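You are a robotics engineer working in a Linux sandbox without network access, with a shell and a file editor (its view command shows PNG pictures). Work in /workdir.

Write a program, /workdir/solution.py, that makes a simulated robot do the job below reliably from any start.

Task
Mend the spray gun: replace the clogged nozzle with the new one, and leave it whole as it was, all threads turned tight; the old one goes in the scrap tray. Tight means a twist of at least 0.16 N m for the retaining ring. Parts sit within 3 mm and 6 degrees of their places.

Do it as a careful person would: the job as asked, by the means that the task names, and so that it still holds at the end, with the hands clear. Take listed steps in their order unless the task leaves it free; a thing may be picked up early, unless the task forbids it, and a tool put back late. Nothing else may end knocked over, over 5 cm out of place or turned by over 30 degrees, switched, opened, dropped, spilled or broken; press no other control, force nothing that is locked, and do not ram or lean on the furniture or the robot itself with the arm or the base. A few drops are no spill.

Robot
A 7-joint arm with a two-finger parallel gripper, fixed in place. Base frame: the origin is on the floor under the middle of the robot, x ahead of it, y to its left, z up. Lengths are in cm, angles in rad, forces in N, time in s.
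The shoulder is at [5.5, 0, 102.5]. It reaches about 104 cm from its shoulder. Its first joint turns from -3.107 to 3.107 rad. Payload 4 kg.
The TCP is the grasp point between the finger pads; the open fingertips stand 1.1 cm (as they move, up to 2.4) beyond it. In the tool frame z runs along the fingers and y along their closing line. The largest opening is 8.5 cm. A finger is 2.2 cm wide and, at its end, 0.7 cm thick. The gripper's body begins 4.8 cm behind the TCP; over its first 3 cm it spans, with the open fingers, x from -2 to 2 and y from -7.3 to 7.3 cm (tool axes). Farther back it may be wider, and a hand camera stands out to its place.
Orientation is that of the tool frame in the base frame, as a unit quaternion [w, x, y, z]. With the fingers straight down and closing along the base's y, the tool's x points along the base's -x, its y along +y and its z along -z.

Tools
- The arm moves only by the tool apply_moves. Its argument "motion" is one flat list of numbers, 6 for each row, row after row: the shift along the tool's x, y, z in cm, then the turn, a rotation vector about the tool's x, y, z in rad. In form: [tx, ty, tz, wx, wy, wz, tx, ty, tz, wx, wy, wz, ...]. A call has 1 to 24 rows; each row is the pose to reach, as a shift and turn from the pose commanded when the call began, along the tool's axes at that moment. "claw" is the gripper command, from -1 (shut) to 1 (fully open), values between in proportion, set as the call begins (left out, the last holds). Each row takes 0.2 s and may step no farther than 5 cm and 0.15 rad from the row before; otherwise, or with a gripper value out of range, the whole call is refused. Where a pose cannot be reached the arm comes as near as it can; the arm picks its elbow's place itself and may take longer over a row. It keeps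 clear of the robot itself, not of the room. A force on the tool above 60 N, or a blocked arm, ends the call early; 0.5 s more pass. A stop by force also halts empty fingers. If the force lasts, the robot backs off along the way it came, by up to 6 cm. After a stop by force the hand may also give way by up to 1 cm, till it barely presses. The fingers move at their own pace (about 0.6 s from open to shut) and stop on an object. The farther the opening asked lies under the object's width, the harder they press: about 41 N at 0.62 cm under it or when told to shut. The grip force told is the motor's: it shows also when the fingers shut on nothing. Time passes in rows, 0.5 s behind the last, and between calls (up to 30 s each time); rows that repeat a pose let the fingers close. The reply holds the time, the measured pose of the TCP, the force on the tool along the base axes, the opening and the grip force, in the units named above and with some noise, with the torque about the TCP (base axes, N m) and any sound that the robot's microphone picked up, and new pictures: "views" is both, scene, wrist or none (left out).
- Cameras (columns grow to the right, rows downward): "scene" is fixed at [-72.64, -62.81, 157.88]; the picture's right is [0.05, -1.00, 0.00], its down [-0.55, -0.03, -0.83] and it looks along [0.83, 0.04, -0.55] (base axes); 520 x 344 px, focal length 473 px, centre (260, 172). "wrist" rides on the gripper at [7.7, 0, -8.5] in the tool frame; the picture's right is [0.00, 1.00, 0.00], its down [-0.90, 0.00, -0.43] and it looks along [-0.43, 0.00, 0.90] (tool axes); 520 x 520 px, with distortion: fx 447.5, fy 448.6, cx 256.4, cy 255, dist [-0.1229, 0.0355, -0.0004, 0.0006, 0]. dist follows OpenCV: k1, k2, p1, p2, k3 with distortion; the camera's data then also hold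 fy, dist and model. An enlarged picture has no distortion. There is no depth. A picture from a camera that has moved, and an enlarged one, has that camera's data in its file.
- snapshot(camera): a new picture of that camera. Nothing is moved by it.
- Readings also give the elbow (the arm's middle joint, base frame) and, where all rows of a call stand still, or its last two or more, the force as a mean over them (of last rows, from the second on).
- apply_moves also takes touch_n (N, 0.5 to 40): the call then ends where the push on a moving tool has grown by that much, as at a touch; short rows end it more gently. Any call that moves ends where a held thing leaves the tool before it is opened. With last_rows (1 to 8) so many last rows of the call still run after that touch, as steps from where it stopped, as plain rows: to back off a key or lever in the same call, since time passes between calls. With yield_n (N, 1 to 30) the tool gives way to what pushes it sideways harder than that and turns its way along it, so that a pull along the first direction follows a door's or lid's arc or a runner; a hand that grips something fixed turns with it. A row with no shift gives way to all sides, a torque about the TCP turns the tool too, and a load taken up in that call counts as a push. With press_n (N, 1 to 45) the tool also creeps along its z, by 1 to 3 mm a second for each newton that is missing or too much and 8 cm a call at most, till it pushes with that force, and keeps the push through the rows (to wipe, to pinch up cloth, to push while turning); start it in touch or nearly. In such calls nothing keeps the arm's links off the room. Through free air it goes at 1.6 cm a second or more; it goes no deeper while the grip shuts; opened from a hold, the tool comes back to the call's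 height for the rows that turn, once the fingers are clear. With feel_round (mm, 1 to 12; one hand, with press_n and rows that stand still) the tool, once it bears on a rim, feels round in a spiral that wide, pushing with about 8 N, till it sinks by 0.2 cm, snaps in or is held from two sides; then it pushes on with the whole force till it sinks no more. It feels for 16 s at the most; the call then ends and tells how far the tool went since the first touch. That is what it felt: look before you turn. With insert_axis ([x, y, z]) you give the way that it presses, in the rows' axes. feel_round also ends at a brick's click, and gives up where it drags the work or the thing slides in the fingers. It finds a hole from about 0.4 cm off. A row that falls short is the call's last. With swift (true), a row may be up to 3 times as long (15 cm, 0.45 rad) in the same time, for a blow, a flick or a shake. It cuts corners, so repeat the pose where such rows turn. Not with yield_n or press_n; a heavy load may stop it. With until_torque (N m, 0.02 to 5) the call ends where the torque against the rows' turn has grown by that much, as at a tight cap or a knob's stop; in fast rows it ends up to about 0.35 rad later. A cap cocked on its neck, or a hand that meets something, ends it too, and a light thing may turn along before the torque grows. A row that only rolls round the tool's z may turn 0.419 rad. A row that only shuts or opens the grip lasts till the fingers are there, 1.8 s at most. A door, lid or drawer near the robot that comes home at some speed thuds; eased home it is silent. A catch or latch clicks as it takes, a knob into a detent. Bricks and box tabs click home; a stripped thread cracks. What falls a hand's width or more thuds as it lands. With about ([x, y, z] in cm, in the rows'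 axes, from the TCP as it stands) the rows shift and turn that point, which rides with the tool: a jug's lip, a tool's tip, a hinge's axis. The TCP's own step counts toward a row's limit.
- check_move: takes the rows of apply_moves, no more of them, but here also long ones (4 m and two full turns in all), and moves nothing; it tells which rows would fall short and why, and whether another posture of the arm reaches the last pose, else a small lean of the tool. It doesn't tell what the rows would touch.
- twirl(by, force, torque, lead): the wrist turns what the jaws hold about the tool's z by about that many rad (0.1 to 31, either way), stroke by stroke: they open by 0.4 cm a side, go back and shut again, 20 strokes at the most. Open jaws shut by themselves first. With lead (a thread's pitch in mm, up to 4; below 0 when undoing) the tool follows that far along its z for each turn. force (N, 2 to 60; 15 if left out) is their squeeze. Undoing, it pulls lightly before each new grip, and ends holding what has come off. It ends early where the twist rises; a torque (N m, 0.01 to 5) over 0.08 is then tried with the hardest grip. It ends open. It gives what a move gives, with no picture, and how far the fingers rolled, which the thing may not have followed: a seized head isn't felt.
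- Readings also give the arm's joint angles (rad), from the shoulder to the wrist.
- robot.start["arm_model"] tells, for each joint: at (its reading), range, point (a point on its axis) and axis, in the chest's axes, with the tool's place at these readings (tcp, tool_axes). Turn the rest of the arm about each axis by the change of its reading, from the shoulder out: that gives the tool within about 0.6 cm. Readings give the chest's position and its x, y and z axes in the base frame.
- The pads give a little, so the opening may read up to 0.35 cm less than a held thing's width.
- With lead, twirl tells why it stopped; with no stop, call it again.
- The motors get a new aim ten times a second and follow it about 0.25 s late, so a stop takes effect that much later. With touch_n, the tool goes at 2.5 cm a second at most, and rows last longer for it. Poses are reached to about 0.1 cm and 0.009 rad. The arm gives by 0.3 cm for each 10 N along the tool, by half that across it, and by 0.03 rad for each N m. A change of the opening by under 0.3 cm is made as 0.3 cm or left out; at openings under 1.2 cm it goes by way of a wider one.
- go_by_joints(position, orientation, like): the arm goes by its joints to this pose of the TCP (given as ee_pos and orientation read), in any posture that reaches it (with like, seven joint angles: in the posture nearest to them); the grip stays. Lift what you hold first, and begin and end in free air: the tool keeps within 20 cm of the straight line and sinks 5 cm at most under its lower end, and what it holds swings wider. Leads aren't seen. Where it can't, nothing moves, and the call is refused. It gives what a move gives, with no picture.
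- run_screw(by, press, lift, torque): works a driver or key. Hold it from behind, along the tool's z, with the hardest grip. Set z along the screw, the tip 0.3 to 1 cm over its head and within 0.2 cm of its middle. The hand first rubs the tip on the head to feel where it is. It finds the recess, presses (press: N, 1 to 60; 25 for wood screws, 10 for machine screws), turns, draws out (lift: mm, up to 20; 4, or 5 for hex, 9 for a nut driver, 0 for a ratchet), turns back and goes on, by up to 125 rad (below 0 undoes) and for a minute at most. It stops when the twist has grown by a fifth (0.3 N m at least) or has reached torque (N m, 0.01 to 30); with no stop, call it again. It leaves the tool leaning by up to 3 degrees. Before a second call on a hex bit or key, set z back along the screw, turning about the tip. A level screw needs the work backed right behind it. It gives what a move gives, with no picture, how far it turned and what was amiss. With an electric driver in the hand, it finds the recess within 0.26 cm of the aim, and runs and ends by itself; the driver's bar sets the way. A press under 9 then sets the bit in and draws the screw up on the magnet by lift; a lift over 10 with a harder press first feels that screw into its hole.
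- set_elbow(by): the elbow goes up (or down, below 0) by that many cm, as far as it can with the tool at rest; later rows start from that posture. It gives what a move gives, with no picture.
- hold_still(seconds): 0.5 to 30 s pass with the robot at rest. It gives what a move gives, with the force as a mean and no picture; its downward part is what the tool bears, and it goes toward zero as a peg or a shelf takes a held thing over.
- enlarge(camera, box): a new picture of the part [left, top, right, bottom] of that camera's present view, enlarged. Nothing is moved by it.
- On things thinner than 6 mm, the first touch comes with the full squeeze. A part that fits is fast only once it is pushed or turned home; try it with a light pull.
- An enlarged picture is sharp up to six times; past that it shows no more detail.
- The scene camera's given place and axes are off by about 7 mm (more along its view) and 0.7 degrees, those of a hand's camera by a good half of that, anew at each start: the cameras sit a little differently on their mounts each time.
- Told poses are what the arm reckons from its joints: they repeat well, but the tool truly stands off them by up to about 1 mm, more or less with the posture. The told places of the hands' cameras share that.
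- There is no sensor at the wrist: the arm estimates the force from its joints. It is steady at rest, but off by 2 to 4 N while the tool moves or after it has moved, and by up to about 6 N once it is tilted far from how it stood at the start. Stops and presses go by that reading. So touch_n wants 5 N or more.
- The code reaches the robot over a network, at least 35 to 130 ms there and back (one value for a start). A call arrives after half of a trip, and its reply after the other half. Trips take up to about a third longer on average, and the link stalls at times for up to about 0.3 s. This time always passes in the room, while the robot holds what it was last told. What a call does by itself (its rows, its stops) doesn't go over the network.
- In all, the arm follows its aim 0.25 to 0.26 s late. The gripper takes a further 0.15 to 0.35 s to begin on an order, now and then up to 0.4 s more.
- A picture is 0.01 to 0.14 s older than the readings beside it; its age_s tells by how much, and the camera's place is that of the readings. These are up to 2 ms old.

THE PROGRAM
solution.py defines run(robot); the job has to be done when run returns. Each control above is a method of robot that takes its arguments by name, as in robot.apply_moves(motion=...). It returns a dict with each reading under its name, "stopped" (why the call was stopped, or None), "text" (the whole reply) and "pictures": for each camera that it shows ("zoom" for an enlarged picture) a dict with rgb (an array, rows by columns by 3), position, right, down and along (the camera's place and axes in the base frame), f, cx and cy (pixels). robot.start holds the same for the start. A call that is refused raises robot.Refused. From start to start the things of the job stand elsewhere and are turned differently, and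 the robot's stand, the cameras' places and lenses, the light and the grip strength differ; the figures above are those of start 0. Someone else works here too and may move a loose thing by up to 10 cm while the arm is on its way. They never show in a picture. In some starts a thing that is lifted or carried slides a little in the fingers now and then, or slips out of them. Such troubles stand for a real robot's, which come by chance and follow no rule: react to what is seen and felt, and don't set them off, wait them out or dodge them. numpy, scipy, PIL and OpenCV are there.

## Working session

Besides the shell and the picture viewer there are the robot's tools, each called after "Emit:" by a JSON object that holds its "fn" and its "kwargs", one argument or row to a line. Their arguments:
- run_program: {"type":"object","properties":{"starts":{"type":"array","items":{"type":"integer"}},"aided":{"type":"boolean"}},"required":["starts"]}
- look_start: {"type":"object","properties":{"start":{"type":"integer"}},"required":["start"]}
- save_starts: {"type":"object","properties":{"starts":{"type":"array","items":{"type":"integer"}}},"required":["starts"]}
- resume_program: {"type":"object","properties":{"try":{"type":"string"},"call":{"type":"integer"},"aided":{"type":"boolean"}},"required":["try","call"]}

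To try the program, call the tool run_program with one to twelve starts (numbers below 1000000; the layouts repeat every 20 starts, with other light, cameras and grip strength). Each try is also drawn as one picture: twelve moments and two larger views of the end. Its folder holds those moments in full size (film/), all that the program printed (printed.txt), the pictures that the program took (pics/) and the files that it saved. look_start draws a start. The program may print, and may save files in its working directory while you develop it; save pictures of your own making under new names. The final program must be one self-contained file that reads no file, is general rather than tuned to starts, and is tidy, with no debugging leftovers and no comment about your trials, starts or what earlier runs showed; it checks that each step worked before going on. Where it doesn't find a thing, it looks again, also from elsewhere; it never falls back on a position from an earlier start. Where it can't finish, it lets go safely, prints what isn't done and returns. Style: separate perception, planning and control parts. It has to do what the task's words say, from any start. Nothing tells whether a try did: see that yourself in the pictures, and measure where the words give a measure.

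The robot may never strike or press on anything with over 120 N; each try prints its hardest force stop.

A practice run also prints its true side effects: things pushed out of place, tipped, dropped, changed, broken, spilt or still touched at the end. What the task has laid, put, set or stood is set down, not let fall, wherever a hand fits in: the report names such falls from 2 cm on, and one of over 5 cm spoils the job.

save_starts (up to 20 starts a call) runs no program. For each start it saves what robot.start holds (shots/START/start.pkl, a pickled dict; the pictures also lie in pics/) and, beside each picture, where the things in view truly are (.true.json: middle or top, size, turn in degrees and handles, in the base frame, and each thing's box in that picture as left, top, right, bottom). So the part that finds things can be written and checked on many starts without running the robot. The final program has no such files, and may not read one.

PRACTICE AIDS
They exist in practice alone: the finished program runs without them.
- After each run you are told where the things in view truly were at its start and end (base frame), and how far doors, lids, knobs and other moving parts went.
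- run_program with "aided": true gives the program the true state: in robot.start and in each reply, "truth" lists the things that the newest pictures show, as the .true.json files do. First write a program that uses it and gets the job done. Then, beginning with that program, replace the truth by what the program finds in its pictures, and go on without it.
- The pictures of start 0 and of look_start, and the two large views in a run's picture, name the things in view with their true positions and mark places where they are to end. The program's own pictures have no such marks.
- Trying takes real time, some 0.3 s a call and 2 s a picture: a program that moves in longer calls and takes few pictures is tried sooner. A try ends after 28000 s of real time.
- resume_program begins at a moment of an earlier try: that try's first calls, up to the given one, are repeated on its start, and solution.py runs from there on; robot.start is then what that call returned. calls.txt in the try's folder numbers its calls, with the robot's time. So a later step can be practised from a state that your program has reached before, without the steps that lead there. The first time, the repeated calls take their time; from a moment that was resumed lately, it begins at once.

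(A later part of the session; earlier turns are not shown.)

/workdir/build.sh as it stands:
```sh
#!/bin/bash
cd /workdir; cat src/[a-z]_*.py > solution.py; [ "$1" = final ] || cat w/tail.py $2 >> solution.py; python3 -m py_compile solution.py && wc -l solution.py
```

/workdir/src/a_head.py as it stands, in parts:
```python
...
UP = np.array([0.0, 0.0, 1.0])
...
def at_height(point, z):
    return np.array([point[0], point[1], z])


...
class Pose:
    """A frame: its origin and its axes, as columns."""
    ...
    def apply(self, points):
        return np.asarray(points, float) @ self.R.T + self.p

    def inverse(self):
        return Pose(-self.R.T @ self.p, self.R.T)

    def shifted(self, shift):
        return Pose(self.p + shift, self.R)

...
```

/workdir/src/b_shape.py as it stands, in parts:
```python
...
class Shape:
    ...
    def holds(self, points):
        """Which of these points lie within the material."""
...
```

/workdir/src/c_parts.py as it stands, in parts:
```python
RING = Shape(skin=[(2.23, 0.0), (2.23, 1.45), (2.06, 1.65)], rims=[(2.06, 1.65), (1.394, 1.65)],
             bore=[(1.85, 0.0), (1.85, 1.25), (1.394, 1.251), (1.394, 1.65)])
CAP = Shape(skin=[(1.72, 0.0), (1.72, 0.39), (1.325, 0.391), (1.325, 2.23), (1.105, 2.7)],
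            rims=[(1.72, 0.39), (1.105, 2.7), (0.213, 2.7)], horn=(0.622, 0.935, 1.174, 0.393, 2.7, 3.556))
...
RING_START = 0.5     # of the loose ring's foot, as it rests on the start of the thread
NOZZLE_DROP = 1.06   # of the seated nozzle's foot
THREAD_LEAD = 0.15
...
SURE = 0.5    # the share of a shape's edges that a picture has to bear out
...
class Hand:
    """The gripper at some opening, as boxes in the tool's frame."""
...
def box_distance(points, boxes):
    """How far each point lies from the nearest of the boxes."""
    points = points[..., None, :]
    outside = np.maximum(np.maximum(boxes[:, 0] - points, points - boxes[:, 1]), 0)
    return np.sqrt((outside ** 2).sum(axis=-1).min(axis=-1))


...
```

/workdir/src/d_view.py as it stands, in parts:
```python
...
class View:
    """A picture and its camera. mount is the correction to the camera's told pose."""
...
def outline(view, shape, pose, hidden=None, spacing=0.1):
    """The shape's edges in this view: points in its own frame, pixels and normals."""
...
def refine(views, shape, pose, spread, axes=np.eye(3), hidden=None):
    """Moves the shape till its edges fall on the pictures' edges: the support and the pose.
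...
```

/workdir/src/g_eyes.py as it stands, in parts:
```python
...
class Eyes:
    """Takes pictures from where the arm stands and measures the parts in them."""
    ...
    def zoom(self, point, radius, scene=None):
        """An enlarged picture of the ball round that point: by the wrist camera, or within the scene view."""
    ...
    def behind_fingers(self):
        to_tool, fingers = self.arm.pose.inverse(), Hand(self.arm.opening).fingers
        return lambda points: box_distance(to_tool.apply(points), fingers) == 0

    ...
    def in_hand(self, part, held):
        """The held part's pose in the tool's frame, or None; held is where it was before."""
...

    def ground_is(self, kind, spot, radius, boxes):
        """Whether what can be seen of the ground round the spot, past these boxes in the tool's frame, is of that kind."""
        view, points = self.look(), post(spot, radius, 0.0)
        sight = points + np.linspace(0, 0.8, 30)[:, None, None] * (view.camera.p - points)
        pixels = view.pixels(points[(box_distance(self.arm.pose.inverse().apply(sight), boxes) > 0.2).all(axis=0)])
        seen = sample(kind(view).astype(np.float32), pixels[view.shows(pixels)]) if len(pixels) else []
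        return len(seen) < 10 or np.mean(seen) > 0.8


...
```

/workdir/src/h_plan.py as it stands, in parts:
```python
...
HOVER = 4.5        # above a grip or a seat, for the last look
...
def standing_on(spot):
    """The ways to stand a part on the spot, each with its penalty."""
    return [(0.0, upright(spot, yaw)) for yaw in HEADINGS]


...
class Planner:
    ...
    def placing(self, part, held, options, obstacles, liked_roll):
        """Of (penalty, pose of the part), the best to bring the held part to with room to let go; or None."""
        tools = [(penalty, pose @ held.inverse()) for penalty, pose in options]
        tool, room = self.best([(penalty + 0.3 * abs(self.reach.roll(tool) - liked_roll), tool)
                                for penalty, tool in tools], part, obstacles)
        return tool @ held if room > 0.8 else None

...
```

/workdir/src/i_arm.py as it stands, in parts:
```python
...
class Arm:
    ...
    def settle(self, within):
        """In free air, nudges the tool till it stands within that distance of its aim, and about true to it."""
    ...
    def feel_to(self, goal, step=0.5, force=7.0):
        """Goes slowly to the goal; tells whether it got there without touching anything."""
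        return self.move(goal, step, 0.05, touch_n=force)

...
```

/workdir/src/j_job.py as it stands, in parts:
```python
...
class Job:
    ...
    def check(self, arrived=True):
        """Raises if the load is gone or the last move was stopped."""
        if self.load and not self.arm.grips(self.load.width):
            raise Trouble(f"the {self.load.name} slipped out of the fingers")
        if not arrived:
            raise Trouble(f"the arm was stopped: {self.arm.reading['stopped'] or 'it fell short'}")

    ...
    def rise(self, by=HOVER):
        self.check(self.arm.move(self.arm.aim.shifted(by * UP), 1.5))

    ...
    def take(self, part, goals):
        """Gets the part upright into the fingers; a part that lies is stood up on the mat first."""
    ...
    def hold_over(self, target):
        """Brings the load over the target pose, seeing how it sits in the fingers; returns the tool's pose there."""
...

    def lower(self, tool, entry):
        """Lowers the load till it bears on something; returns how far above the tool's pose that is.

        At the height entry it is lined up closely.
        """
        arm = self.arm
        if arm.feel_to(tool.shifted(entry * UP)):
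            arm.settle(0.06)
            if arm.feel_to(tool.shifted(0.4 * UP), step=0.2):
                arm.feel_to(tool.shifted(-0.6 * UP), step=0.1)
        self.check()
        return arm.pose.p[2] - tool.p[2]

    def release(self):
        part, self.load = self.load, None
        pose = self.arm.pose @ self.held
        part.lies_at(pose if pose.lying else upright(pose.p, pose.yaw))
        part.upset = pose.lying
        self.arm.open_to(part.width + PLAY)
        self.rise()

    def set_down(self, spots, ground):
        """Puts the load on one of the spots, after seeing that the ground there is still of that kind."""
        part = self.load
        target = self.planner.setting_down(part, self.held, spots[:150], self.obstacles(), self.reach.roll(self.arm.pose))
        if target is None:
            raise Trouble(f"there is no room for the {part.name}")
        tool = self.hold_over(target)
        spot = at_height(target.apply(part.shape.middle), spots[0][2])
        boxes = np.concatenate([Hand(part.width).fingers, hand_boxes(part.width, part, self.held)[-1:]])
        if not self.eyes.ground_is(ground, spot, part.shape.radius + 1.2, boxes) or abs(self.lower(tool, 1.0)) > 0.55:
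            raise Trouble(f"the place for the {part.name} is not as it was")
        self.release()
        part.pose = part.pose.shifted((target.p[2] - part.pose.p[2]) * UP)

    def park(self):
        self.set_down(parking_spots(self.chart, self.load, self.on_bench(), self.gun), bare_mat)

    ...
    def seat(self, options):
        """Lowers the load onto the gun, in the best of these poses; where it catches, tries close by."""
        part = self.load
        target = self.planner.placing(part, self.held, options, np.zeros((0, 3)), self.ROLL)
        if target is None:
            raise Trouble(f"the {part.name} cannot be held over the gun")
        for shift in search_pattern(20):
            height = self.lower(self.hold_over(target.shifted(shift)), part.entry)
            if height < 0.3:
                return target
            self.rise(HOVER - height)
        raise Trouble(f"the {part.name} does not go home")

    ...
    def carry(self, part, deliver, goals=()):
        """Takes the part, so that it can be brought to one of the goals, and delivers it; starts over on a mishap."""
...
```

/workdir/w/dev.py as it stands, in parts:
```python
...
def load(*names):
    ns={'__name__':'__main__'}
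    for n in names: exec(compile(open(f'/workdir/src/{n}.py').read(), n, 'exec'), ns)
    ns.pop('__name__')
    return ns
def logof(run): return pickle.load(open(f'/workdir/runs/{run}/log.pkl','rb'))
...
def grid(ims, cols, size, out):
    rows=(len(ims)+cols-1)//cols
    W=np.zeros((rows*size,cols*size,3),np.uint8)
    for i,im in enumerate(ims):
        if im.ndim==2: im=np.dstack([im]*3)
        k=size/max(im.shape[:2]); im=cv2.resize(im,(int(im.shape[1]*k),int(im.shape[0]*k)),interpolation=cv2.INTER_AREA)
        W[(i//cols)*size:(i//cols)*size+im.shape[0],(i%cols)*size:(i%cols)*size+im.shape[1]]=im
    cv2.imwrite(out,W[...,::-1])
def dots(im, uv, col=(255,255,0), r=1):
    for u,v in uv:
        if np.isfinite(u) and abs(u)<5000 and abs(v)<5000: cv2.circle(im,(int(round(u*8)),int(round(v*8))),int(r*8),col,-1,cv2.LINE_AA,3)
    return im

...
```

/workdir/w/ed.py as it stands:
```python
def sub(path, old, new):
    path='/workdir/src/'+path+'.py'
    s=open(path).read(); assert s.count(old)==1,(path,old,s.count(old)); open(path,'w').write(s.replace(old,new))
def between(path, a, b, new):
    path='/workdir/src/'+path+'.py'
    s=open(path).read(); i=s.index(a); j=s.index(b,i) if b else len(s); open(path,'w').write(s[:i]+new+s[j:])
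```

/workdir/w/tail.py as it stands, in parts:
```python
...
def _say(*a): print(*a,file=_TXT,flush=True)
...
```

```bash
cd /workdir/w && cat > t18.py <<'EOF'
from dev import *
import os
globals().update(load('a_head','b_shape','c_parts','d_view','e_spot','f_chart','g_eyes'))
def pose(r):
    w,x,y,z=r['orientation']; return Pose(np.array(r['ee_pos']),Rotation.from_quat([x,y,z,w]).as_matrix())
ims=[]; rows=[]
for run in sys.argv[1:]:
    L=logof(run); cur={}
    for i,(name,kw,rep) in enumerate(L):
        if 'ee_pos' in rep: last=rep
        if name=='fit' and kw['shape']==['X']:
            v=View(L[i-1][2]['pictures']['zoom']); v.camera=Pose(*kw['camera']); T=pose(last)
            ring=T@Pose(*kw['held']); cap=Pose(*kw['cap'])
            fingers=Hand(last['grip_width']).fingers; inv=T.inverse()
            fing=lambda p: box_distance(inv.apply(p),fingers)==0
            q1,r=refine([v],RING,ring,[0.1,0.1,0.0005,0.0005,0.0005,0.001],hidden=lambda p:fing(p)|CAP.holds(cap.inverse().apply(p)))
            q2,c=refine([v],CAP,cap,[0.1,0.1,0.0005,0.0005,0.0005,0.02],hidden=lambda p:fing(p)|RING.holds(r.inverse().apply(p)))
            F=lambda d:(T.R.T@np.r_[d[:2],0])[:2]
            lip=lambda p:p.apply(1.4*UP)
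            cur[kw['entry']]=dict(told=F(lip(ring)-cap.p),gun=F(lip(ring)-kw['gun']),vis=F(lip(r)-c.p),dr=F(lip(r)-lip(ring)),dc=F(c.p-cap.p),q=(q1,q2),T=T)
            if len(ims)<6:
                im=v.rgb.copy(); dots(im,outline(v,RING,r,fing)[1],r=0.7); dots(im,outline(v,CAP,c,lambda p:fing(p)|RING.holds(r.inverse().apply(p)))[1],(255,0,0),r=0.7); ims.append(im)
        if name=='fit' and kw['shape']==['Y']:
            f=lambda v:'(%+.2f %+.2f)'%tuple(v)
            if 2.0 in cur:
                a,b=cur[2.0],cur[3.1]; w=(a['T'].R.T@(kw['tool']-a['T'].p))[:2]
                print(run[-3:],'h %.2f'%kw['h'],'told',f(a['told']),'gun',f(a['gun']),'vis',f(a['vis']),'|%.2f|'%np.hypot(*a['vis']),'dr',f(a['dr']),'dc',f(a['dc']),'dc3.1',f(b['dc']),'wander',f(w),np.round(a['q'],2))
                rows.append([kw['h'],*a['told'],*a['gun'],*a['vis'],*w])
            else: print(run[-3:],'h %.2f'%kw['h'],'vis3.1',f(cur[3.1]['vis']),'told',f(cur[3.1]['told']))
            cur={}
grid(ims,3,500,'m.png'); np.save('win.npy',rows)
EOF
python3 t18.py 032_start131 032_start122 032_start127 032_start136
```

```text
131 h 0.93 told (+0.02 +0.01) gun (+0.01 +0.01) vis (+0.02 +0.04) |0.05| dr (-0.02 +0.02) dc (-0.02 -0.01) dc3.1 (-0.02 -0.01) wander (+0.12 -0.00) [0.81 0.83]
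131 h 1.60 told (+0.05 -0.06) gun (+0.04 -0.06) vis (+0.08 -0.05) |0.09| dr (-0.01 -0.01) dc (-0.04 -0.01) dc3.1 (-0.01 +0.02) wander (+0.03 -0.00) [0.82 0.82]
131 h 2.73 vis3.1 (+0.07 +0.10) told (+0.03 +0.06)
131 h 0.90 told (+0.07 -0.04) gun (+0.05 -0.05) vis (+0.09 -0.02) |0.09| dr (+0.01 +0.01) dc (-0.01 -0.01) dc3.1 (-0.01 -0.02) wander (+0.11 +0.02) [0.81 0.86]
131 h 0.84 told (-0.03 -0.05) gun (-0.05 -0.06) vis (-0.11 +0.03) |0.11| dr (-0.01 +0.04) dc (+0.06 -0.04) dc3.1 (+0.08 -0.02) wander (+0.13 +0.07) [0.79 0.85]
131 h 0.91 told (-0.01 +0.03) gun (-0.03 +0.02) vis (-0.06 -0.03) |0.07| dr (+0.01 -0.03) dc (+0.06 +0.03) dc3.1 (+0.02 +0.01) wander (+0.10 +0.05) [0.82 0.85]
131 h 1.62 told (-0.12 -0.05) gun (-0.13 -0.05) vis (-0.12 -0.09) |0.15| dr (-0.02 -0.00) dc (-0.02 +0.04) dc3.1 (+0.02 +0.03) wander (+0.13 +0.04) [0.79 0.82]
131 h 1.65 told (+0.05 -0.04) gun (+0.04 -0.05) vis (+0.06 -0.04) |0.07| dr (+0.02 +0.01) dc (+0.01 +0.00) dc3.1 (+0.00 +0.02) wander (+0.06 +0.01) [0.85 0.85]
131 h 1.33 told (+0.01 +0.00) gun (-0.00 -0.00) vis (+0.04 -0.03) |0.05| dr (+0.02 +0.00) dc (-0.00 +0.04) dc3.1 (+0.03 -0.01) wander (+0.07 +0.01) [0.85 0.86]
131 h 1.61 told (-0.01 -0.09) gun (-0.02 -0.10) vis (-0.10 -0.09) |0.14| dr (-0.01 +0.01) dc (+0.08 +0.00) dc3.1 (+0.13 +0.00) wander (+0.06 +0.01) [0.79 0.88]
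131 h 1.55 told (-0.06 +0.05) gun (-0.07 +0.05) vis (-0.12 +0.05) |0.13| dr (+0.01 +0.01) dc (+0.07 +0.01) dc3.1 (+0.09 -0.00) wander (+0.12 -0.02) [0.82 0.86]
131 h 1.61 told (-0.06 +0.10) gun (-0.07 +0.09) vis (+0.02 +0.08) |0.09| dr (-0.01 +0.00) dc (-0.08 +0.02) dc3.1 (-0.08 +0.03) wander (+0.02 -0.01) [0.83 0.79]
131 h 2.61 vis3.1 (+0.13 +0.06) told (+0.08 +0.10)
131 h 0.88 told (-0.02 +0.03) gun (-0.04 +0.02) vis (+0.03 +0.02) |0.04| dr (-0.01 +0.04) dc (-0.06 +0.04) dc3.1 (-0.06 +0.02) wander (+0.12 -0.01) [0.82 0.76]
122 h 0.87 told (-0.04 -0.04) gun (-0.04 +0.01) vis (-0.03 +0.00) |0.03| dr (+0.06 -0.01) dc (+0.04 -0.05) dc3.1 (-0.01 -0.04) wander (+0.01 +0.02) [0.79 0.83]
122 h 0.92 told (+0.11 +0.02) gun (+0.11 +0.07) vis (+0.11 +0.07) |0.13| dr (+0.05 +0.03) dc (+0.05 -0.02) dc3.1 (+0.01 -0.02) wander (-0.10 +0.07) [0.81 0.85]
122 h 0.92 told (-0.05 -0.01) gun (-0.05 +0.04) vis (-0.07 -0.04) |0.08| dr (-0.00 -0.00) dc (+0.02 +0.02) dc3.1 (+0.03 +0.02) wander (-0.01 -0.07) [0.75 0.83]
122 h 1.60 told (-0.07 +0.06) gun (-0.07 +0.11) vis (+0.02 +0.14) |0.14| dr (-0.00 +0.02) dc (-0.09 -0.05) dc3.1 (-0.10 -0.06) wander (+0.03 -0.07) [0.8  0.76]
122 h 1.60 told (-0.07 +0.07) gun (-0.07 +0.12) vis (-0.02 +0.19) |0.19| dr (-0.01 +0.01) dc (-0.06 -0.11) dc3.1 (-0.07 -0.11) wander (+0.08 -0.08) [0.79 0.83]
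122 h 0.90 told (+0.08 -0.02) gun (+0.08 +0.03) vis (+0.02 +0.02) |0.03| dr (-0.07 -0.05) dc (-0.01 -0.09) dc3.1 (-0.02 -0.07) wander (+0.01 -0.09) [0.79 0.81]
122 h 1.64 told (+0.03 +0.01) gun (+0.03 +0.06) vis (-0.01 +0.14) |0.14| dr (-0.02 +0.01) dc (+0.02 -0.12) dc3.1 (+0.06 -0.09) wander (+0.04 -0.03) [0.75 0.82]
122 h 1.35 told (-0.07 +0.13) gun (-0.07 +0.18) vis (-0.04 +0.16) |0.16| dr (+0.00 -0.00) dc (-0.02 -0.03) dc3.1 (+0.08 -0.09) wander (-0.06 -0.04) [0.27 0.36]
127 h 0.86 told (-0.03 -0.04) gun (-0.00 -0.02) vis (-0.04 -0.03) |0.05| dr (-0.07 -0.01) dc (-0.06 -0.02) dc3.1 (+0.00 -0.00) wander (+0.15 -0.02) [0.77 0.85]
127 h 1.64 told (-0.07 +0.10) gun (-0.04 +0.12) vis (-0.09 +0.13) |0.16| dr (-0.06 -0.02) dc (-0.03 -0.05) dc3.1 (-0.03 -0.02) wander (+0.08 -0.02) [0.78 0.86]
127 h 0.90 told (-0.02 +0.01) gun (+0.00 +0.04) vis (-0.03 +0.07) |0.08| dr (-0.04 +0.01) dc (-0.03 -0.05) dc3.1 (-0.02 -0.03) wander (+0.12 +0.02) [0.77 0.81]
127 h 0.83 told (-0.05 -0.03) gun (-0.03 -0.01) vis (-0.03 -0.03) |0.05| dr (-0.00 -0.04) dc (-0.02 -0.04) dc3.1 (-0.04 +0.00) wander (+0.13 +0.01) [0.79 0.82]
127 h 1.60 told (+0.03 -0.01) gun (+0.06 +0.01) vis (+0.08 -0.00) |0.08| dr (+0.02 -0.02) dc (-0.03 -0.03) dc3.1 (-0.00 -0.03) wander (+0.08 -0.05) [0.78 0.85]
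127 h 0.92 told (-0.04 +0.01) gun (-0.01 +0.03) vis (-0.04 +0.03) |0.05| dr (+0.00 -0.00) dc (-0.00 -0.03) dc3.1 (-0.02 -0.01) wander (+0.06 +0.01) [0.8  0.84]
127 h 0.83 told (-0.09 +0.02) gun (-0.06 +0.04) vis (-0.03 +0.02) |0.04| dr (+0.00 -0.00) dc (-0.05 -0.00) dc3.1 (-0.04 -0.00) wander (+0.13 +0.03) [0.78 0.85]
127 h 0.86 told (-0.12 +0.04) gun (-0.10 +0.06) vis (-0.05 +0.05) |0.07| dr (+0.02 +0.00) dc (-0.05 -0.00) dc3.1 (-0.07 +0.01) wander (+0.12 +0.02) [0.78 0.83]
127 h 1.67 told (+0.02 -0.08) gun (+0.04 -0.06) vis (+0.12 -0.12) |0.17| dr (+0.02 -0.03) dc (-0.08 +0.01) dc3.1 (-0.09 +0.03) wander (+0.02 -0.01) [0.81 0.79]
127 h 1.64 told (+0.02 -0.06) gun (+0.05 -0.04) vis (+0.06 -0.05) |0.07| dr (-0.02 +0.03) dc (-0.06 +0.02) dc3.1 (-0.06 +0.02) wander (+0.05 +0.03) [0.79 0.8 ]
127 h 1.38 told (+0.03 +0.03) gun (+0.06 +0.05) vis (+0.08 +0.02) |0.08| dr (+0.02 -0.03) dc (-0.03 -0.01) dc3.1 (-0.05 +0.02) wander (+0.03 -0.08) [0.79 0.84]
127 h 0.93 told (+0.02 -0.05) gun (+0.05 -0.03) vis (-0.03 -0.06) |0.07| dr (-0.02 -0.01) dc (+0.03 -0.00) dc3.1 (+0.01 +0.00) wander (+0.17 -0.03) [0.79 0.87]
127 h 0.94 told (+0.04 -0.03) gun (+0.06 -0.01) vis (+0.04 -0.02) |0.04| dr (+0.03 +0.00) dc (+0.03 -0.01) dc3.1 (+0.01 -0.00) wander (+0.16 +0.03) [0.8  0.86]
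127 h 1.65 told (+0.00 +0.11) gun (+0.03 +0.13) vis (-0.03 +0.13) |0.14| dr (-0.03 +0.02) dc (+0.00 -0.00) dc3.1 (+0.04 -0.02) wander (+0.07 -0.04) [0.78 0.86]
136 h 0.87 told (-0.06 -0.03) gun (-0.05 -0.02) vis (+0.02 -0.02) |0.03| dr (+0.02 -0.01) dc (-0.06 -0.02) dc3.1 (-0.05 +0.00) wander (+0.02 +0.01) [0.8  0.82]
136 h 0.97 told (-0.02 +0.02) gun (-0.01 +0.02) vis (+0.06 +0.04) |0.07| dr (+0.04 +0.01) dc (-0.04 -0.01) dc3.1 (-0.00 -0.02) wander (-0.05 +0.00) [0.79 0.81]
136 h 0.91 told (-0.10 -0.01) gun (-0.09 -0.01) vis (-0.01 -0.03) |0.04| dr (+0.06 -0.02) dc (-0.04 +0.00) dc3.1 (+0.00 -0.01) wander (-0.01 +0.04) [0.82 0.8 ]
136 h 1.11 told (+0.01 +0.03) gun (+0.02 +0.04) vis (+0.08 +0.06) |0.10| dr (+0.01 +0.03) dc (-0.06 -0.01) dc3.1 (-0.03 +0.01) wander (-0.05 -0.03) [0.8 0.8]
136 h 0.86 told (-0.03 -0.02) gun (-0.03 -0.02) vis (-0.01 -0.04) |0.05| dr (+0.03 -0.01) dc (+0.01 +0.01) dc3.1 (+0.02 +0.01) wander (-0.04 +0.04) [0.79 0.81]
136 h 0.91 told (+0.03 +0.08) gun (+0.04 +0.09) vis (-0.01 +0.07) |0.07| dr (-0.04 -0.02) dc (-0.00 -0.01) dc3.1 (+0.02 -0.01) wander (+0.05 -0.03) [0.78 0.78]
136 h 0.94 told (-0.10 -0.00) gun (-0.09 +0.00) vis (-0.12 +0.01) |0.12| dr (-0.00 +0.02) dc (+0.01 +0.01) dc3.1 (+0.04 +0.00) wander (+0.02 +0.02) [0.78 0.8 ]
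136 h 0.89 told (+0.07 +0.07) gun (+0.08 +0.08) vis (+0.10 +0.03) |0.11| dr (+0.01 -0.05) dc (-0.02 -0.01) dc3.1 (+0.01 +0.01) wander (-0.04 -0.00) [0.78 0.83]
136 h 0.95 told (-0.11 -0.10) gun (-0.10 -0.09) vis (-0.08 -0.10) |0.13| dr (-0.00 +0.01) dc (-0.03 +0.01) dc3.1 (-0.03 -0.01) wander (+0.00 +0.03) [0.76 0.82]
136 h 0.92 told (-0.05 -0.04) gun (-0.04 -0.03) vis (-0.02 -0.08) |0.08| dr (-0.01 -0.07) dc (-0.05 -0.03) dc3.1 (-0.02 -0.00) wander (+0.04 +0.01) [0.78 0.79]
136 h 0.93 told (-0.05 +0.08) gun (-0.04 +0.08) vis (-0.02 +0.09) |0.09| dr (-0.00 -0.00) dc (-0.04 -0.01) dc3.1 (-0.01 -0.03) wander (+0.03 +0.02) [0.78 0.81]
136 h 0.90 told (+0.04 -0.02) gun (+0.04 -0.02) vis (+0.07 -0.01) |0.07| dr (+0.03 +0.04) dc (+0.00 +0.03) dc3.1 (-0.02 +0.03) wander (+0.01 +0.07) [0.81 0.82]
136 h 0.92 told (+0.06 -0.07) gun (+0.07 -0.07) vis (+0.10 -0.13) |0.16| dr (+0.00 -0.03) dc (-0.03 +0.02) dc3.1 (-0.01 +0.02) wander (-0.01 +0.02) [0.81 0.8 ]
136 h 1.62 told (+0.20 +0.19) gun (+0.21 +0.20) vis (+0.12 +0.19) |0.22| dr (-0.09 -0.00) dc (-0.00 +0.00) dc3.1 (+0.01 -0.03) wander (-0.04 -0.04) [0.27 0.76]
```

View /workdir/w/m.png

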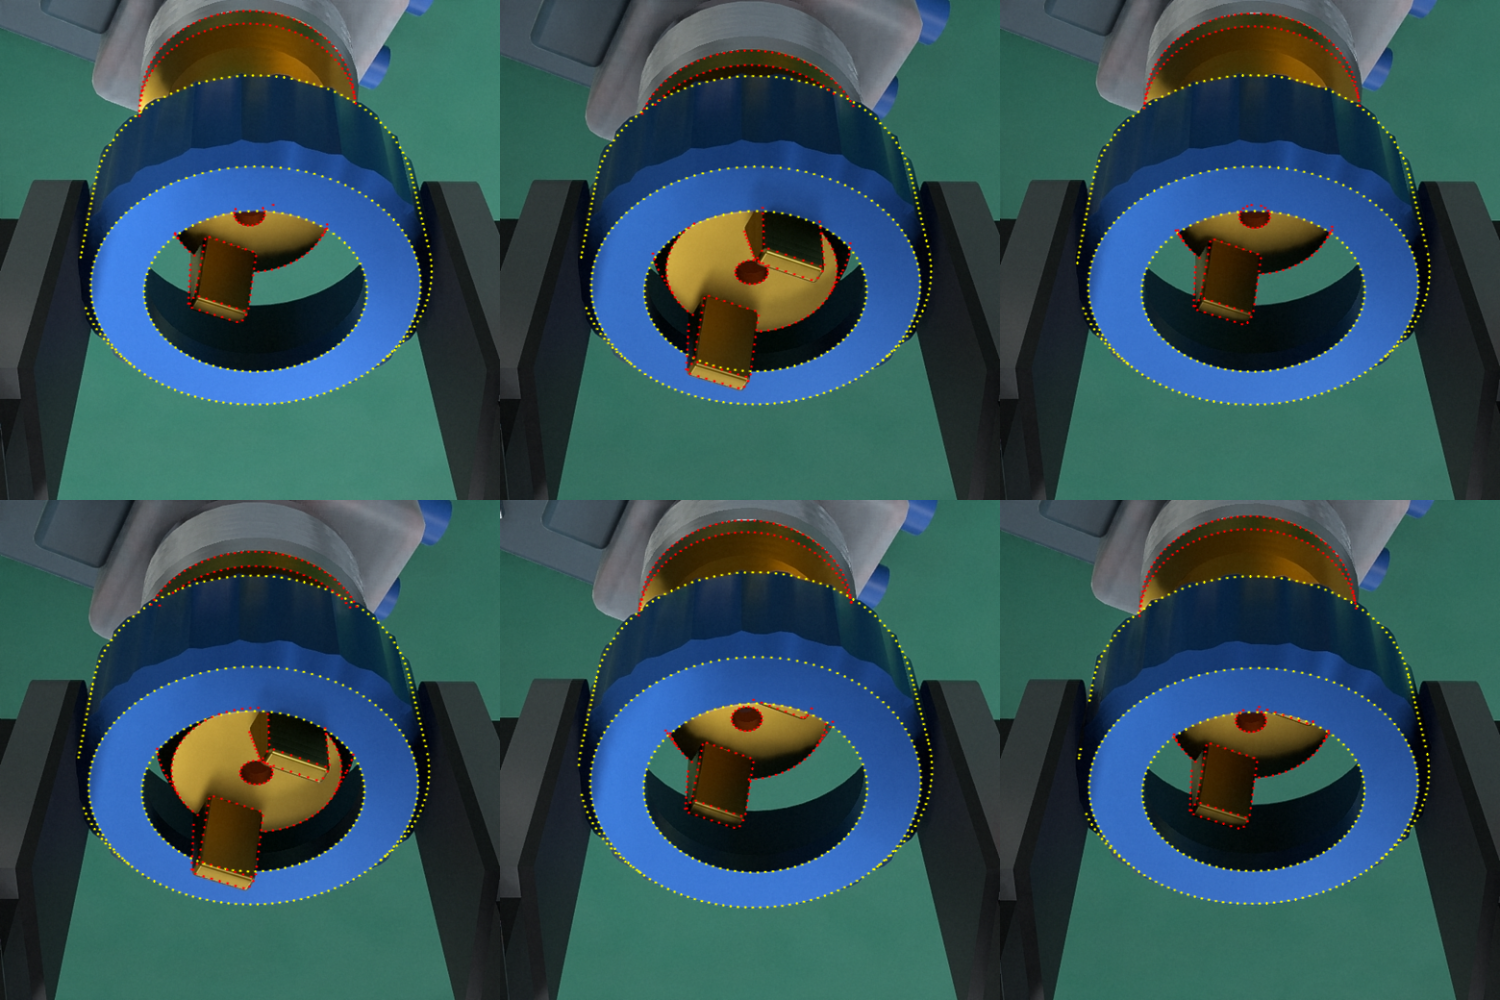

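```bash
cd /workdir/w && python3 - <<'EOF'
from ed import *
sub('g_eyes','    def ground_is(self,','''    def through_ring(self, ring, cap):
        """The level shift that centres the ring's lip on the cap, given about where both are; zero if in doubt."""
        view, fingers = self.zoom(ring.apply(RING.middle), 3.2), self.behind_fingers()

        def fit(shape, pose, other, place):
            return refine([view], shape, pose, [0.1, 0.1, 0.0005, 0.0005, 0.0005, 0.02],
                          hidden=lambda points: fingers(points) | other.holds(place.inverse().apply(points)))

        qualities, (ring, cap) = zip(fit(RING, ring, CAP, cap), fit(CAP, cap, RING, ring))
        return at_height(cap.p - ring.apply(RING_LIP * UP), 0.0) * (min(qualities) > SURE)

    def ground_is(self,''')
sub('c_parts','NOZZLE_DROP = 1.06 ','RING_LIP = 1.4       # above the ring\'s foot\nNOZZLE_DROP = 1.06 ')
between('j_job','    def lower(self, tool, entry):','    def release(self):','''    def line_up(self, tool, entry):
        """Lowers the load to that height over the tool's pose and lines it up closely; tells whether it is still free."""
        free = self.arm.feel_to(tool.shifted(entry * UP))
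        if free:
            self.arm.settle(0.06)
        return free

    def steer_ring(self, tool, shift):
        """Lowers the ring round the cap's horns, centred by sight but for the shift; tells whether it is still free."""
        arm = self.arm
        for height in (3.2, 2.5, 2.05):
            if not arm.feel_to(Pose(at_height(arm.aim.p, tool.p[2] + height), tool.R), step=0.25):
                return False
            off = self.eyes.through_ring(arm.pose @ self.held, self.cap.pose)
            if not arm.feel_to(arm.aim.shifted(off + shift - 0.2 * UP), step=0.1):
                return False
        return True

    def lower(self, tool, free):
        """If the load is free, lowers it till it bears on something; returns how far above the tool's pose it ends."""
        arm = self.arm
        for height, step in ((0.4, 0.2), (-0.6, 0.1)):
            free = free and arm.feel_to(Pose(at_height(arm.aim.p, tool.p[2] + height), arm.aim.R), step)
        self.check()
        return arm.pose.p[2] - tool.p[2]

''')
sub('j_job','''        if not self.eyes.ground_is(ground, spot, part.shape.radius + 1.2, boxes) or abs(self.lower(tool, 1.0)) > 0.55:
''','''        if (not self.eyes.ground_is(ground, spot, part.shape.radius + 1.2, boxes)
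                or abs(self.lower(tool, self.line_up(tool, 1.0))) > 0.55):
''')
sub('j_job','''            height = self.lower(self.hold_over(target.shifted(shift)), part.entry)
''','''            tool = self.hold_over(target.shifted(shift))
            free = self.steer_ring(tool, shift / 2) if part is self.ring else self.line_up(tool, part.entry)
            height = self.lower(tool, free)
''')
EOF
cat > x_window.py <<'EOF'

# harness: repeated ring insertions with small random offsets
_rng=np.random.default_rng()
_thr=Eyes.through_ring
def _through(self,*a):
    o=_thr(self,*a); _say('     OFF',(self.arm.pose.R.T@o)[:2].round(2)); return o
Eyes.through_ring=_through
def _trials(self):
    arm=self.arm
    self.carry(self.ring,self.park)
    self.carry(self.cap,self.park)
    self.carry(self.cap, lambda: self.fit([(0.0,self.gun)]), [self.gun])
    for k in range(12):
        self.take(self.ring,())
        target=self.planner.placing(self.ring,self.held,standing_on(self.cap.pose.p-RING_START*UP),np.zeros((0,3)),self.ROLL)
        off=np.r_[_rng.normal(0,0.09,2),0]
        tool=self.hold_over(target.shifted(off))
        if self.steer_ring(tool,np.zeros(3)): arm.feel_to(Pose(at_height(arm.aim.p,tool.p[2]+0.7),tool.R),step=0.2)
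        h=arm.pose.p[2]-tool.p[2]
        _say('     TRIAL',k,round(h,2),off.round(2))
        self.rise(HOVER-h)
        seen=self.eyes.in_hand(self.ring,self.held); self.held=seen or self.held
        if (arm.pose@self.held).tilt>0.06: self.park()
_steps=Job.steps
Job.steps=lambda self: _steps(self)[:2]+[('trials',lambda:_trials(self))]
EOF
cd /workdir && ./build.sh dev w/x_window.py
```

```text
1671 solution.py
```

Emit:
{"fn": "run_program", "kwargs": {
  "starts": [131,122,127],
  "aided": true
}}

```text
start 131: the program ran to its end; ended at 494 s after 351 calls; force stops 0; side effects: gn ring is still touched; picture: runs/033_start131/film.png
truly, at the start (base frame, cm): new nozzle middle [36.0, -44.9, 75.7], turned 0.0 degrees; air cap middle [26.9, -43.8, 84.4], turned -135.0 degrees; retaining ring middle [26.9, -43.8, 82.5], turned -135.0 degrees; scrap tray top [14.1, -56.6, 74.4], turned -135.0 degrees; scrap tray middle [14.1, -56.6, 75.5], turned -135.0 degrees
truly, at the end (base frame, cm): new nozzle middle [36.0, -44.9, 75.7], turned 0.0 degrees; air cap middle [26.8, -44.0, 84.4], turned -136.0 degrees; retaining ring middle [26.8, -44.0, 87.5], turned -124.0 degrees; scrap tray top [14.1, -56.6, 74.4], turned -135.0 degrees; leaflet middle [42.6, -56.4, 87.3], turned -136.0 degrees; scrap tray middle [14.1, -56.6, 75.5], turned -135.0 degrees; medium masking plug middle [54.4, -19.2, 76.1], turned -135.0 degrees; large masking plug middle [59.7, -20.9, 76.1], turned -135.0 degrees
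Done: the gun has its new nozzle and is tight; the clogged nozzle is in the scrap tray.

start 122: the program ran to its end; ended at 498 s after 342 calls; force stops 0; side effects: gn ring is still touched; picture: runs/033_start122/film.png
truly, at the start (base frame, cm): new nozzle middle [34.4, -54.5, 75.7], turned -167.0 degrees; air cap middle [23.3, -54.4, 84.4], turned -135.0 degrees; retaining ring middle [23.3, -54.4, 82.5], turned -135.0 degrees; scrap tray top [10.6, -67.2, 74.4], turned -135.0 degrees; masking cap middle [43.8, -24.1, 76.6], turned -135.0 degrees; masking cap middle [48.8, -24.0, 76.6], turned -135.0 degrees; masking cap middle [48.9, -19.0, 76.6], turned -135.0 degrees; medium masking plug middle [50.8, -29.8, 76.1], turned -135.0 degrees
truly, at the end (base frame, cm): new nozzle middle [34.4, -54.5, 75.7], turned -167.0 degrees; air cap middle [23.3, -54.4, 84.4], turned -136.0 degrees; retaining ring middle [23.3, -54.5, 87.4], turned -107.0 degrees; scrap tray top [10.6, -67.2, 74.4], turned -135.0 degrees; leaflet middle [37.2, -72.4, 87.3], turned -137.0 degrees; scrap tray middle [10.6, -67.2, 75.5], turned -135.0 degrees; masking cap middle [43.8, -24.1, 76.6], turned -135.0 degrees; medium masking plug middle [50.8, -29.8, 76.1], turned -135.0 degrees; masking cap middle [48.8, -24.0, 76.6], turned -135.0 degrees; large masking plug middle [56.2, -31.5, 76.1], turned -135.0 degrees; medium masking plug middle [54.5, -26.1, 76.1], turned -135.0 degrees
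Done: the gun has its new nozzle and is tight; the clogged nozzle is in the scrap tray.

start 127: the program ran to its end; ended at 470 s after 333 calls; force stops 0; side effects: gn ring is still touched; picture: runs/033_start127/film.png
truly, at the start (base frame, cm): new nozzle middle [53.7, -32.6, 75.7], turned -114.0 degrees; air cap middle [33.9, -43.8, 84.4], turned -135.0 degrees; retaining ring middle [33.9, -43.8, 82.5], turned -135.0 degrees; scrap tray top [21.2, -56.6, 74.4], turned -135.0 degrees; scrap tray middle [21.2, -56.6, 75.5], turned -135.0 degrees
truly, at the end (base frame, cm): new nozzle middle [53.7, -32.6, 75.7], turned -114.0 degrees; air cap middle [33.9, -43.8, 84.4], turned -135.0 degrees; retaining ring middle [33.8, -43.8, 87.4], turned 90.0 degrees; scrap tray top [21.2, -56.6, 74.4], turned -135.0 degrees; scrap tray middle [21.2, -56.6, 75.5], turned -135.0 degrees; leaflet middle [56.7, -52.8, 87.3], turned -136.0 degrees; masking cap middle [54.4, -13.5, 76.6], turned -135.0 degrees; medium masking plug middle [61.4, -19.2, 76.1], turned -135.0 degrees; masking cap middle [59.4, -13.4, 76.6], turned -135.0 degrees; large masking plug middle [66.8, -20.9, 76.1], turned -135.0 degrees; medium masking plug middle [65.1, -15.5, 76.1], turned -135.0 degrees
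Done: the gun has its new nozzle and is tight; the clogged nozzle is in the scrap tray.
```

```bash
cd /workdir && for d in runs/033_*; do echo "== $d"; grep "TRIAL\| OFF " $d/trace.txt | tr -s ' ' | awk '/OFF/{$1=""; printf "%s", $0; next} {print "  ->", $3}'; done
```

```text
== runs/033_start122
 [-0.06 -0.12] [-0.01 -0.02] [-0.04 0.01]  -> 0.62
 [ 0.23 -0.2 ] [-0.02 -0.04] [-0.01 -0.04]  -> 0.68
 [-0.12 -0. ] [ 0.04 -0.02] [-0. 0.02]  -> 0.63
 [-0.06 -0.03] [0.01 0.05] [-0.05 -0.02]  -> 0.71
 [-0.12 0.01] [-0.01 -0.01] [-0.04 0.01]  -> 0.7
 [-0.11 -0.18] [ 0.03 -0.04] [-0.05 0.01]  -> 0.68
 [ 0.11 -0.09] [-0.04 0.04] [ 0.07 -0.05]  -> 0.71
 [ 0.04 -0.17] [-0.01 0. ] [-0.03 0.01]  -> 0.68
 [-0.12 -0.02] [0. 0.01] [-0.03 0.04]  -> 0.72
 [0.16 0.09] [-0.05 -0.03] [0.01 0.05]  -> 0.72
 [-0.03 -0.14] [-0.01 -0.02] [-0.04 0.02]  -> 0.68
 [ 0.11 -0.05] [-0.01 -0.06] [0.02 0.04]  -> 0.63
== runs/033_start127
 [ 0.1 -0.11] [-0.05 -0.02] [-0.01 -0.02]  -> 1.62
 [-0.09 0.03] [ 0. -0.03] [0.02 0.08]  -> 0.76
 [-0.03 0.2 ] [-0.02 -0.07] [0.03 0.01]  -> 1.61
 [-0.03 -0.05] [-0.01 0.05] [ 0. -0.01]  -> 0.7
 [-0.02 0.16] [-0. -0.05] [-0.06 0.05]  -> 0.66
 [-0.04 0.06] [-0.01 0.02] [0. 0.01]  -> 1.66
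 [-0.13 0.04] [-0. -0.04] [-0.03 -0.01]  -> 1.64
 [0.09 0.04] [-0. -0.01] [-0.02 0.01]  -> 0.67
 [-0.06 0.03] [-0.01 0. ] [ 0.02 -0.02]  -> 0.67
 [-0.03 0.03] [-0.02 0.01] [ 0. -0.02]  -> 0.69
 [0.09 0.1 ] [-0.09 -0.03] [0.01 0.03]  -> 0.67
 [ 0.05 -0.09] [ 0.01 -0.04] [0.03 0.04]  -> 0.65
== runs/033_start131
 [ 0.16 -0.08] [-0.06 0.05] [-0.04 -0.02]  -> 0.68
 [-0.2 -0.17] [-0.01 0.07] [-0.03 -0.01]  -> 0.69
 [-0.08 -0.03] [-0.03 0.08] [ 0.04 -0.01]  -> 1.47
 [-0.17 0.08] [-0.03 -0.02] [0.04 0.01]  -> 0.65
 [0.02 0.06] [0.01 0.04] [ 0. -0.05]  -> 1.66
 [ 0.19 -0.01] [-0.06 0.04] [ 0.01 -0.05]  -> 0.68
 [0.13 0.02] [-0.01 -0.04] [-0.07 0. ]  -> 0.67
 [-0.01 0.08] [-0.07 0.02] [0.02 0.01]  -> 0.69
 [ 0.09 -0.16] [-0.01 -0.03] [-0.04 -0. ]  -> 0.65
 [ 0.01 -0.05] [0. 0.03] [-0.01 -0. ]  -> 0.63
 [ 0. -0.11] [-0.02 0.02] [-0.04 0.02]  -> 0.65
 [0.12 0.03] [-0.02 0.05] [ 0.01 -0.05]  -> 0.66
```

```bash
cd /workdir; ls; ls src w runs | head -150; cat build.sh; wc -l src/*
```

```text
__pycache__
build.sh
pics
runs
shots
solution.py
src
start0
w
runs:
002_start1
003_start1
004_start1
005_start1
006_start1
007_start1
008_start1
009_start1
010_start0
010_start1
010_start10
010_start13
010_start17
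010_start19
010_start2
010_start3
010_start4
010_start7
011_start1
012_start1
013_start0
013_start17
013_start19
013_start2
013_start3
013_start7
014_start10
014_start11
014_start12
014_start13
014_start14
014_start15
014_start16
014_start4
014_start5
014_start6
014_start8
014_start9
015_start0
015_start19
015_start3
015_start6
016_start3
017_start0
017_start3
018_start0
018_start3
019_start0
019_start3
020_start0
020_start3
020_start6
021_start0
021_start1
021_start2
021_start3
021_start4
021_start5
022_start10
022_start5
022_start6
022_start7
022_start8
022_start9
023_start0
023_start3
023_start7
024_start10
024_start11
024_start12
024_start13
024_start5
024_start7
025_start11
025_start2
026_start11
026_start14
026_start15
026_start16
026_start17
026_start18
027_start101
027_start102
027_start104
027_start106
027_start108
027_start115
028_start120
028_start121
028_start122
028_start123
028_start124
028_start125
028_start126
028_start127
028_start128
028_start129
029_start130
029_start131
029_start132
029_start133
029_start134
029_start135
029_start136
029_start137
029_start138
029_start139
029_start140
029_start143
030_start122
030_start127
030_start130
030_start131
030_start134
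030_start138
031_start122
031_start127
031_start130
031_start131
031_start134
031_start138
032_start122
032_start127
032_start131
032_start136
033_start122
033_start127
033_start131

src:
a_head.py
b_shape.py
c_parts.py
d_view.py
e_spot.py
f_chart.py
g_eyes.py
h_plan.py
i_arm.py
j_job.py

w:
base.py
brief.py
cal.pkl
cal2.pkl
cal3.pkl
dev.py
dims.py
#!/bin/bash
cd /workdir; cat src/[a-z]_*.py > solution.py; [ "$1" = final ] || cat w/tail.py $2 >> solution.py; python3 -m py_compile solution.py && wc -l solution.py
   93 src/a_head.py
   95 src/b_shape.py
   97 src/c_parts.py
  187 src/d_view.py
   31 src/e_spot.py
   93 src/f_chart.py
  170 src/g_eyes.py
  276 src/h_plan.py
   88 src/i_arm.py
  456 src/j_job.py
 1586 total
```

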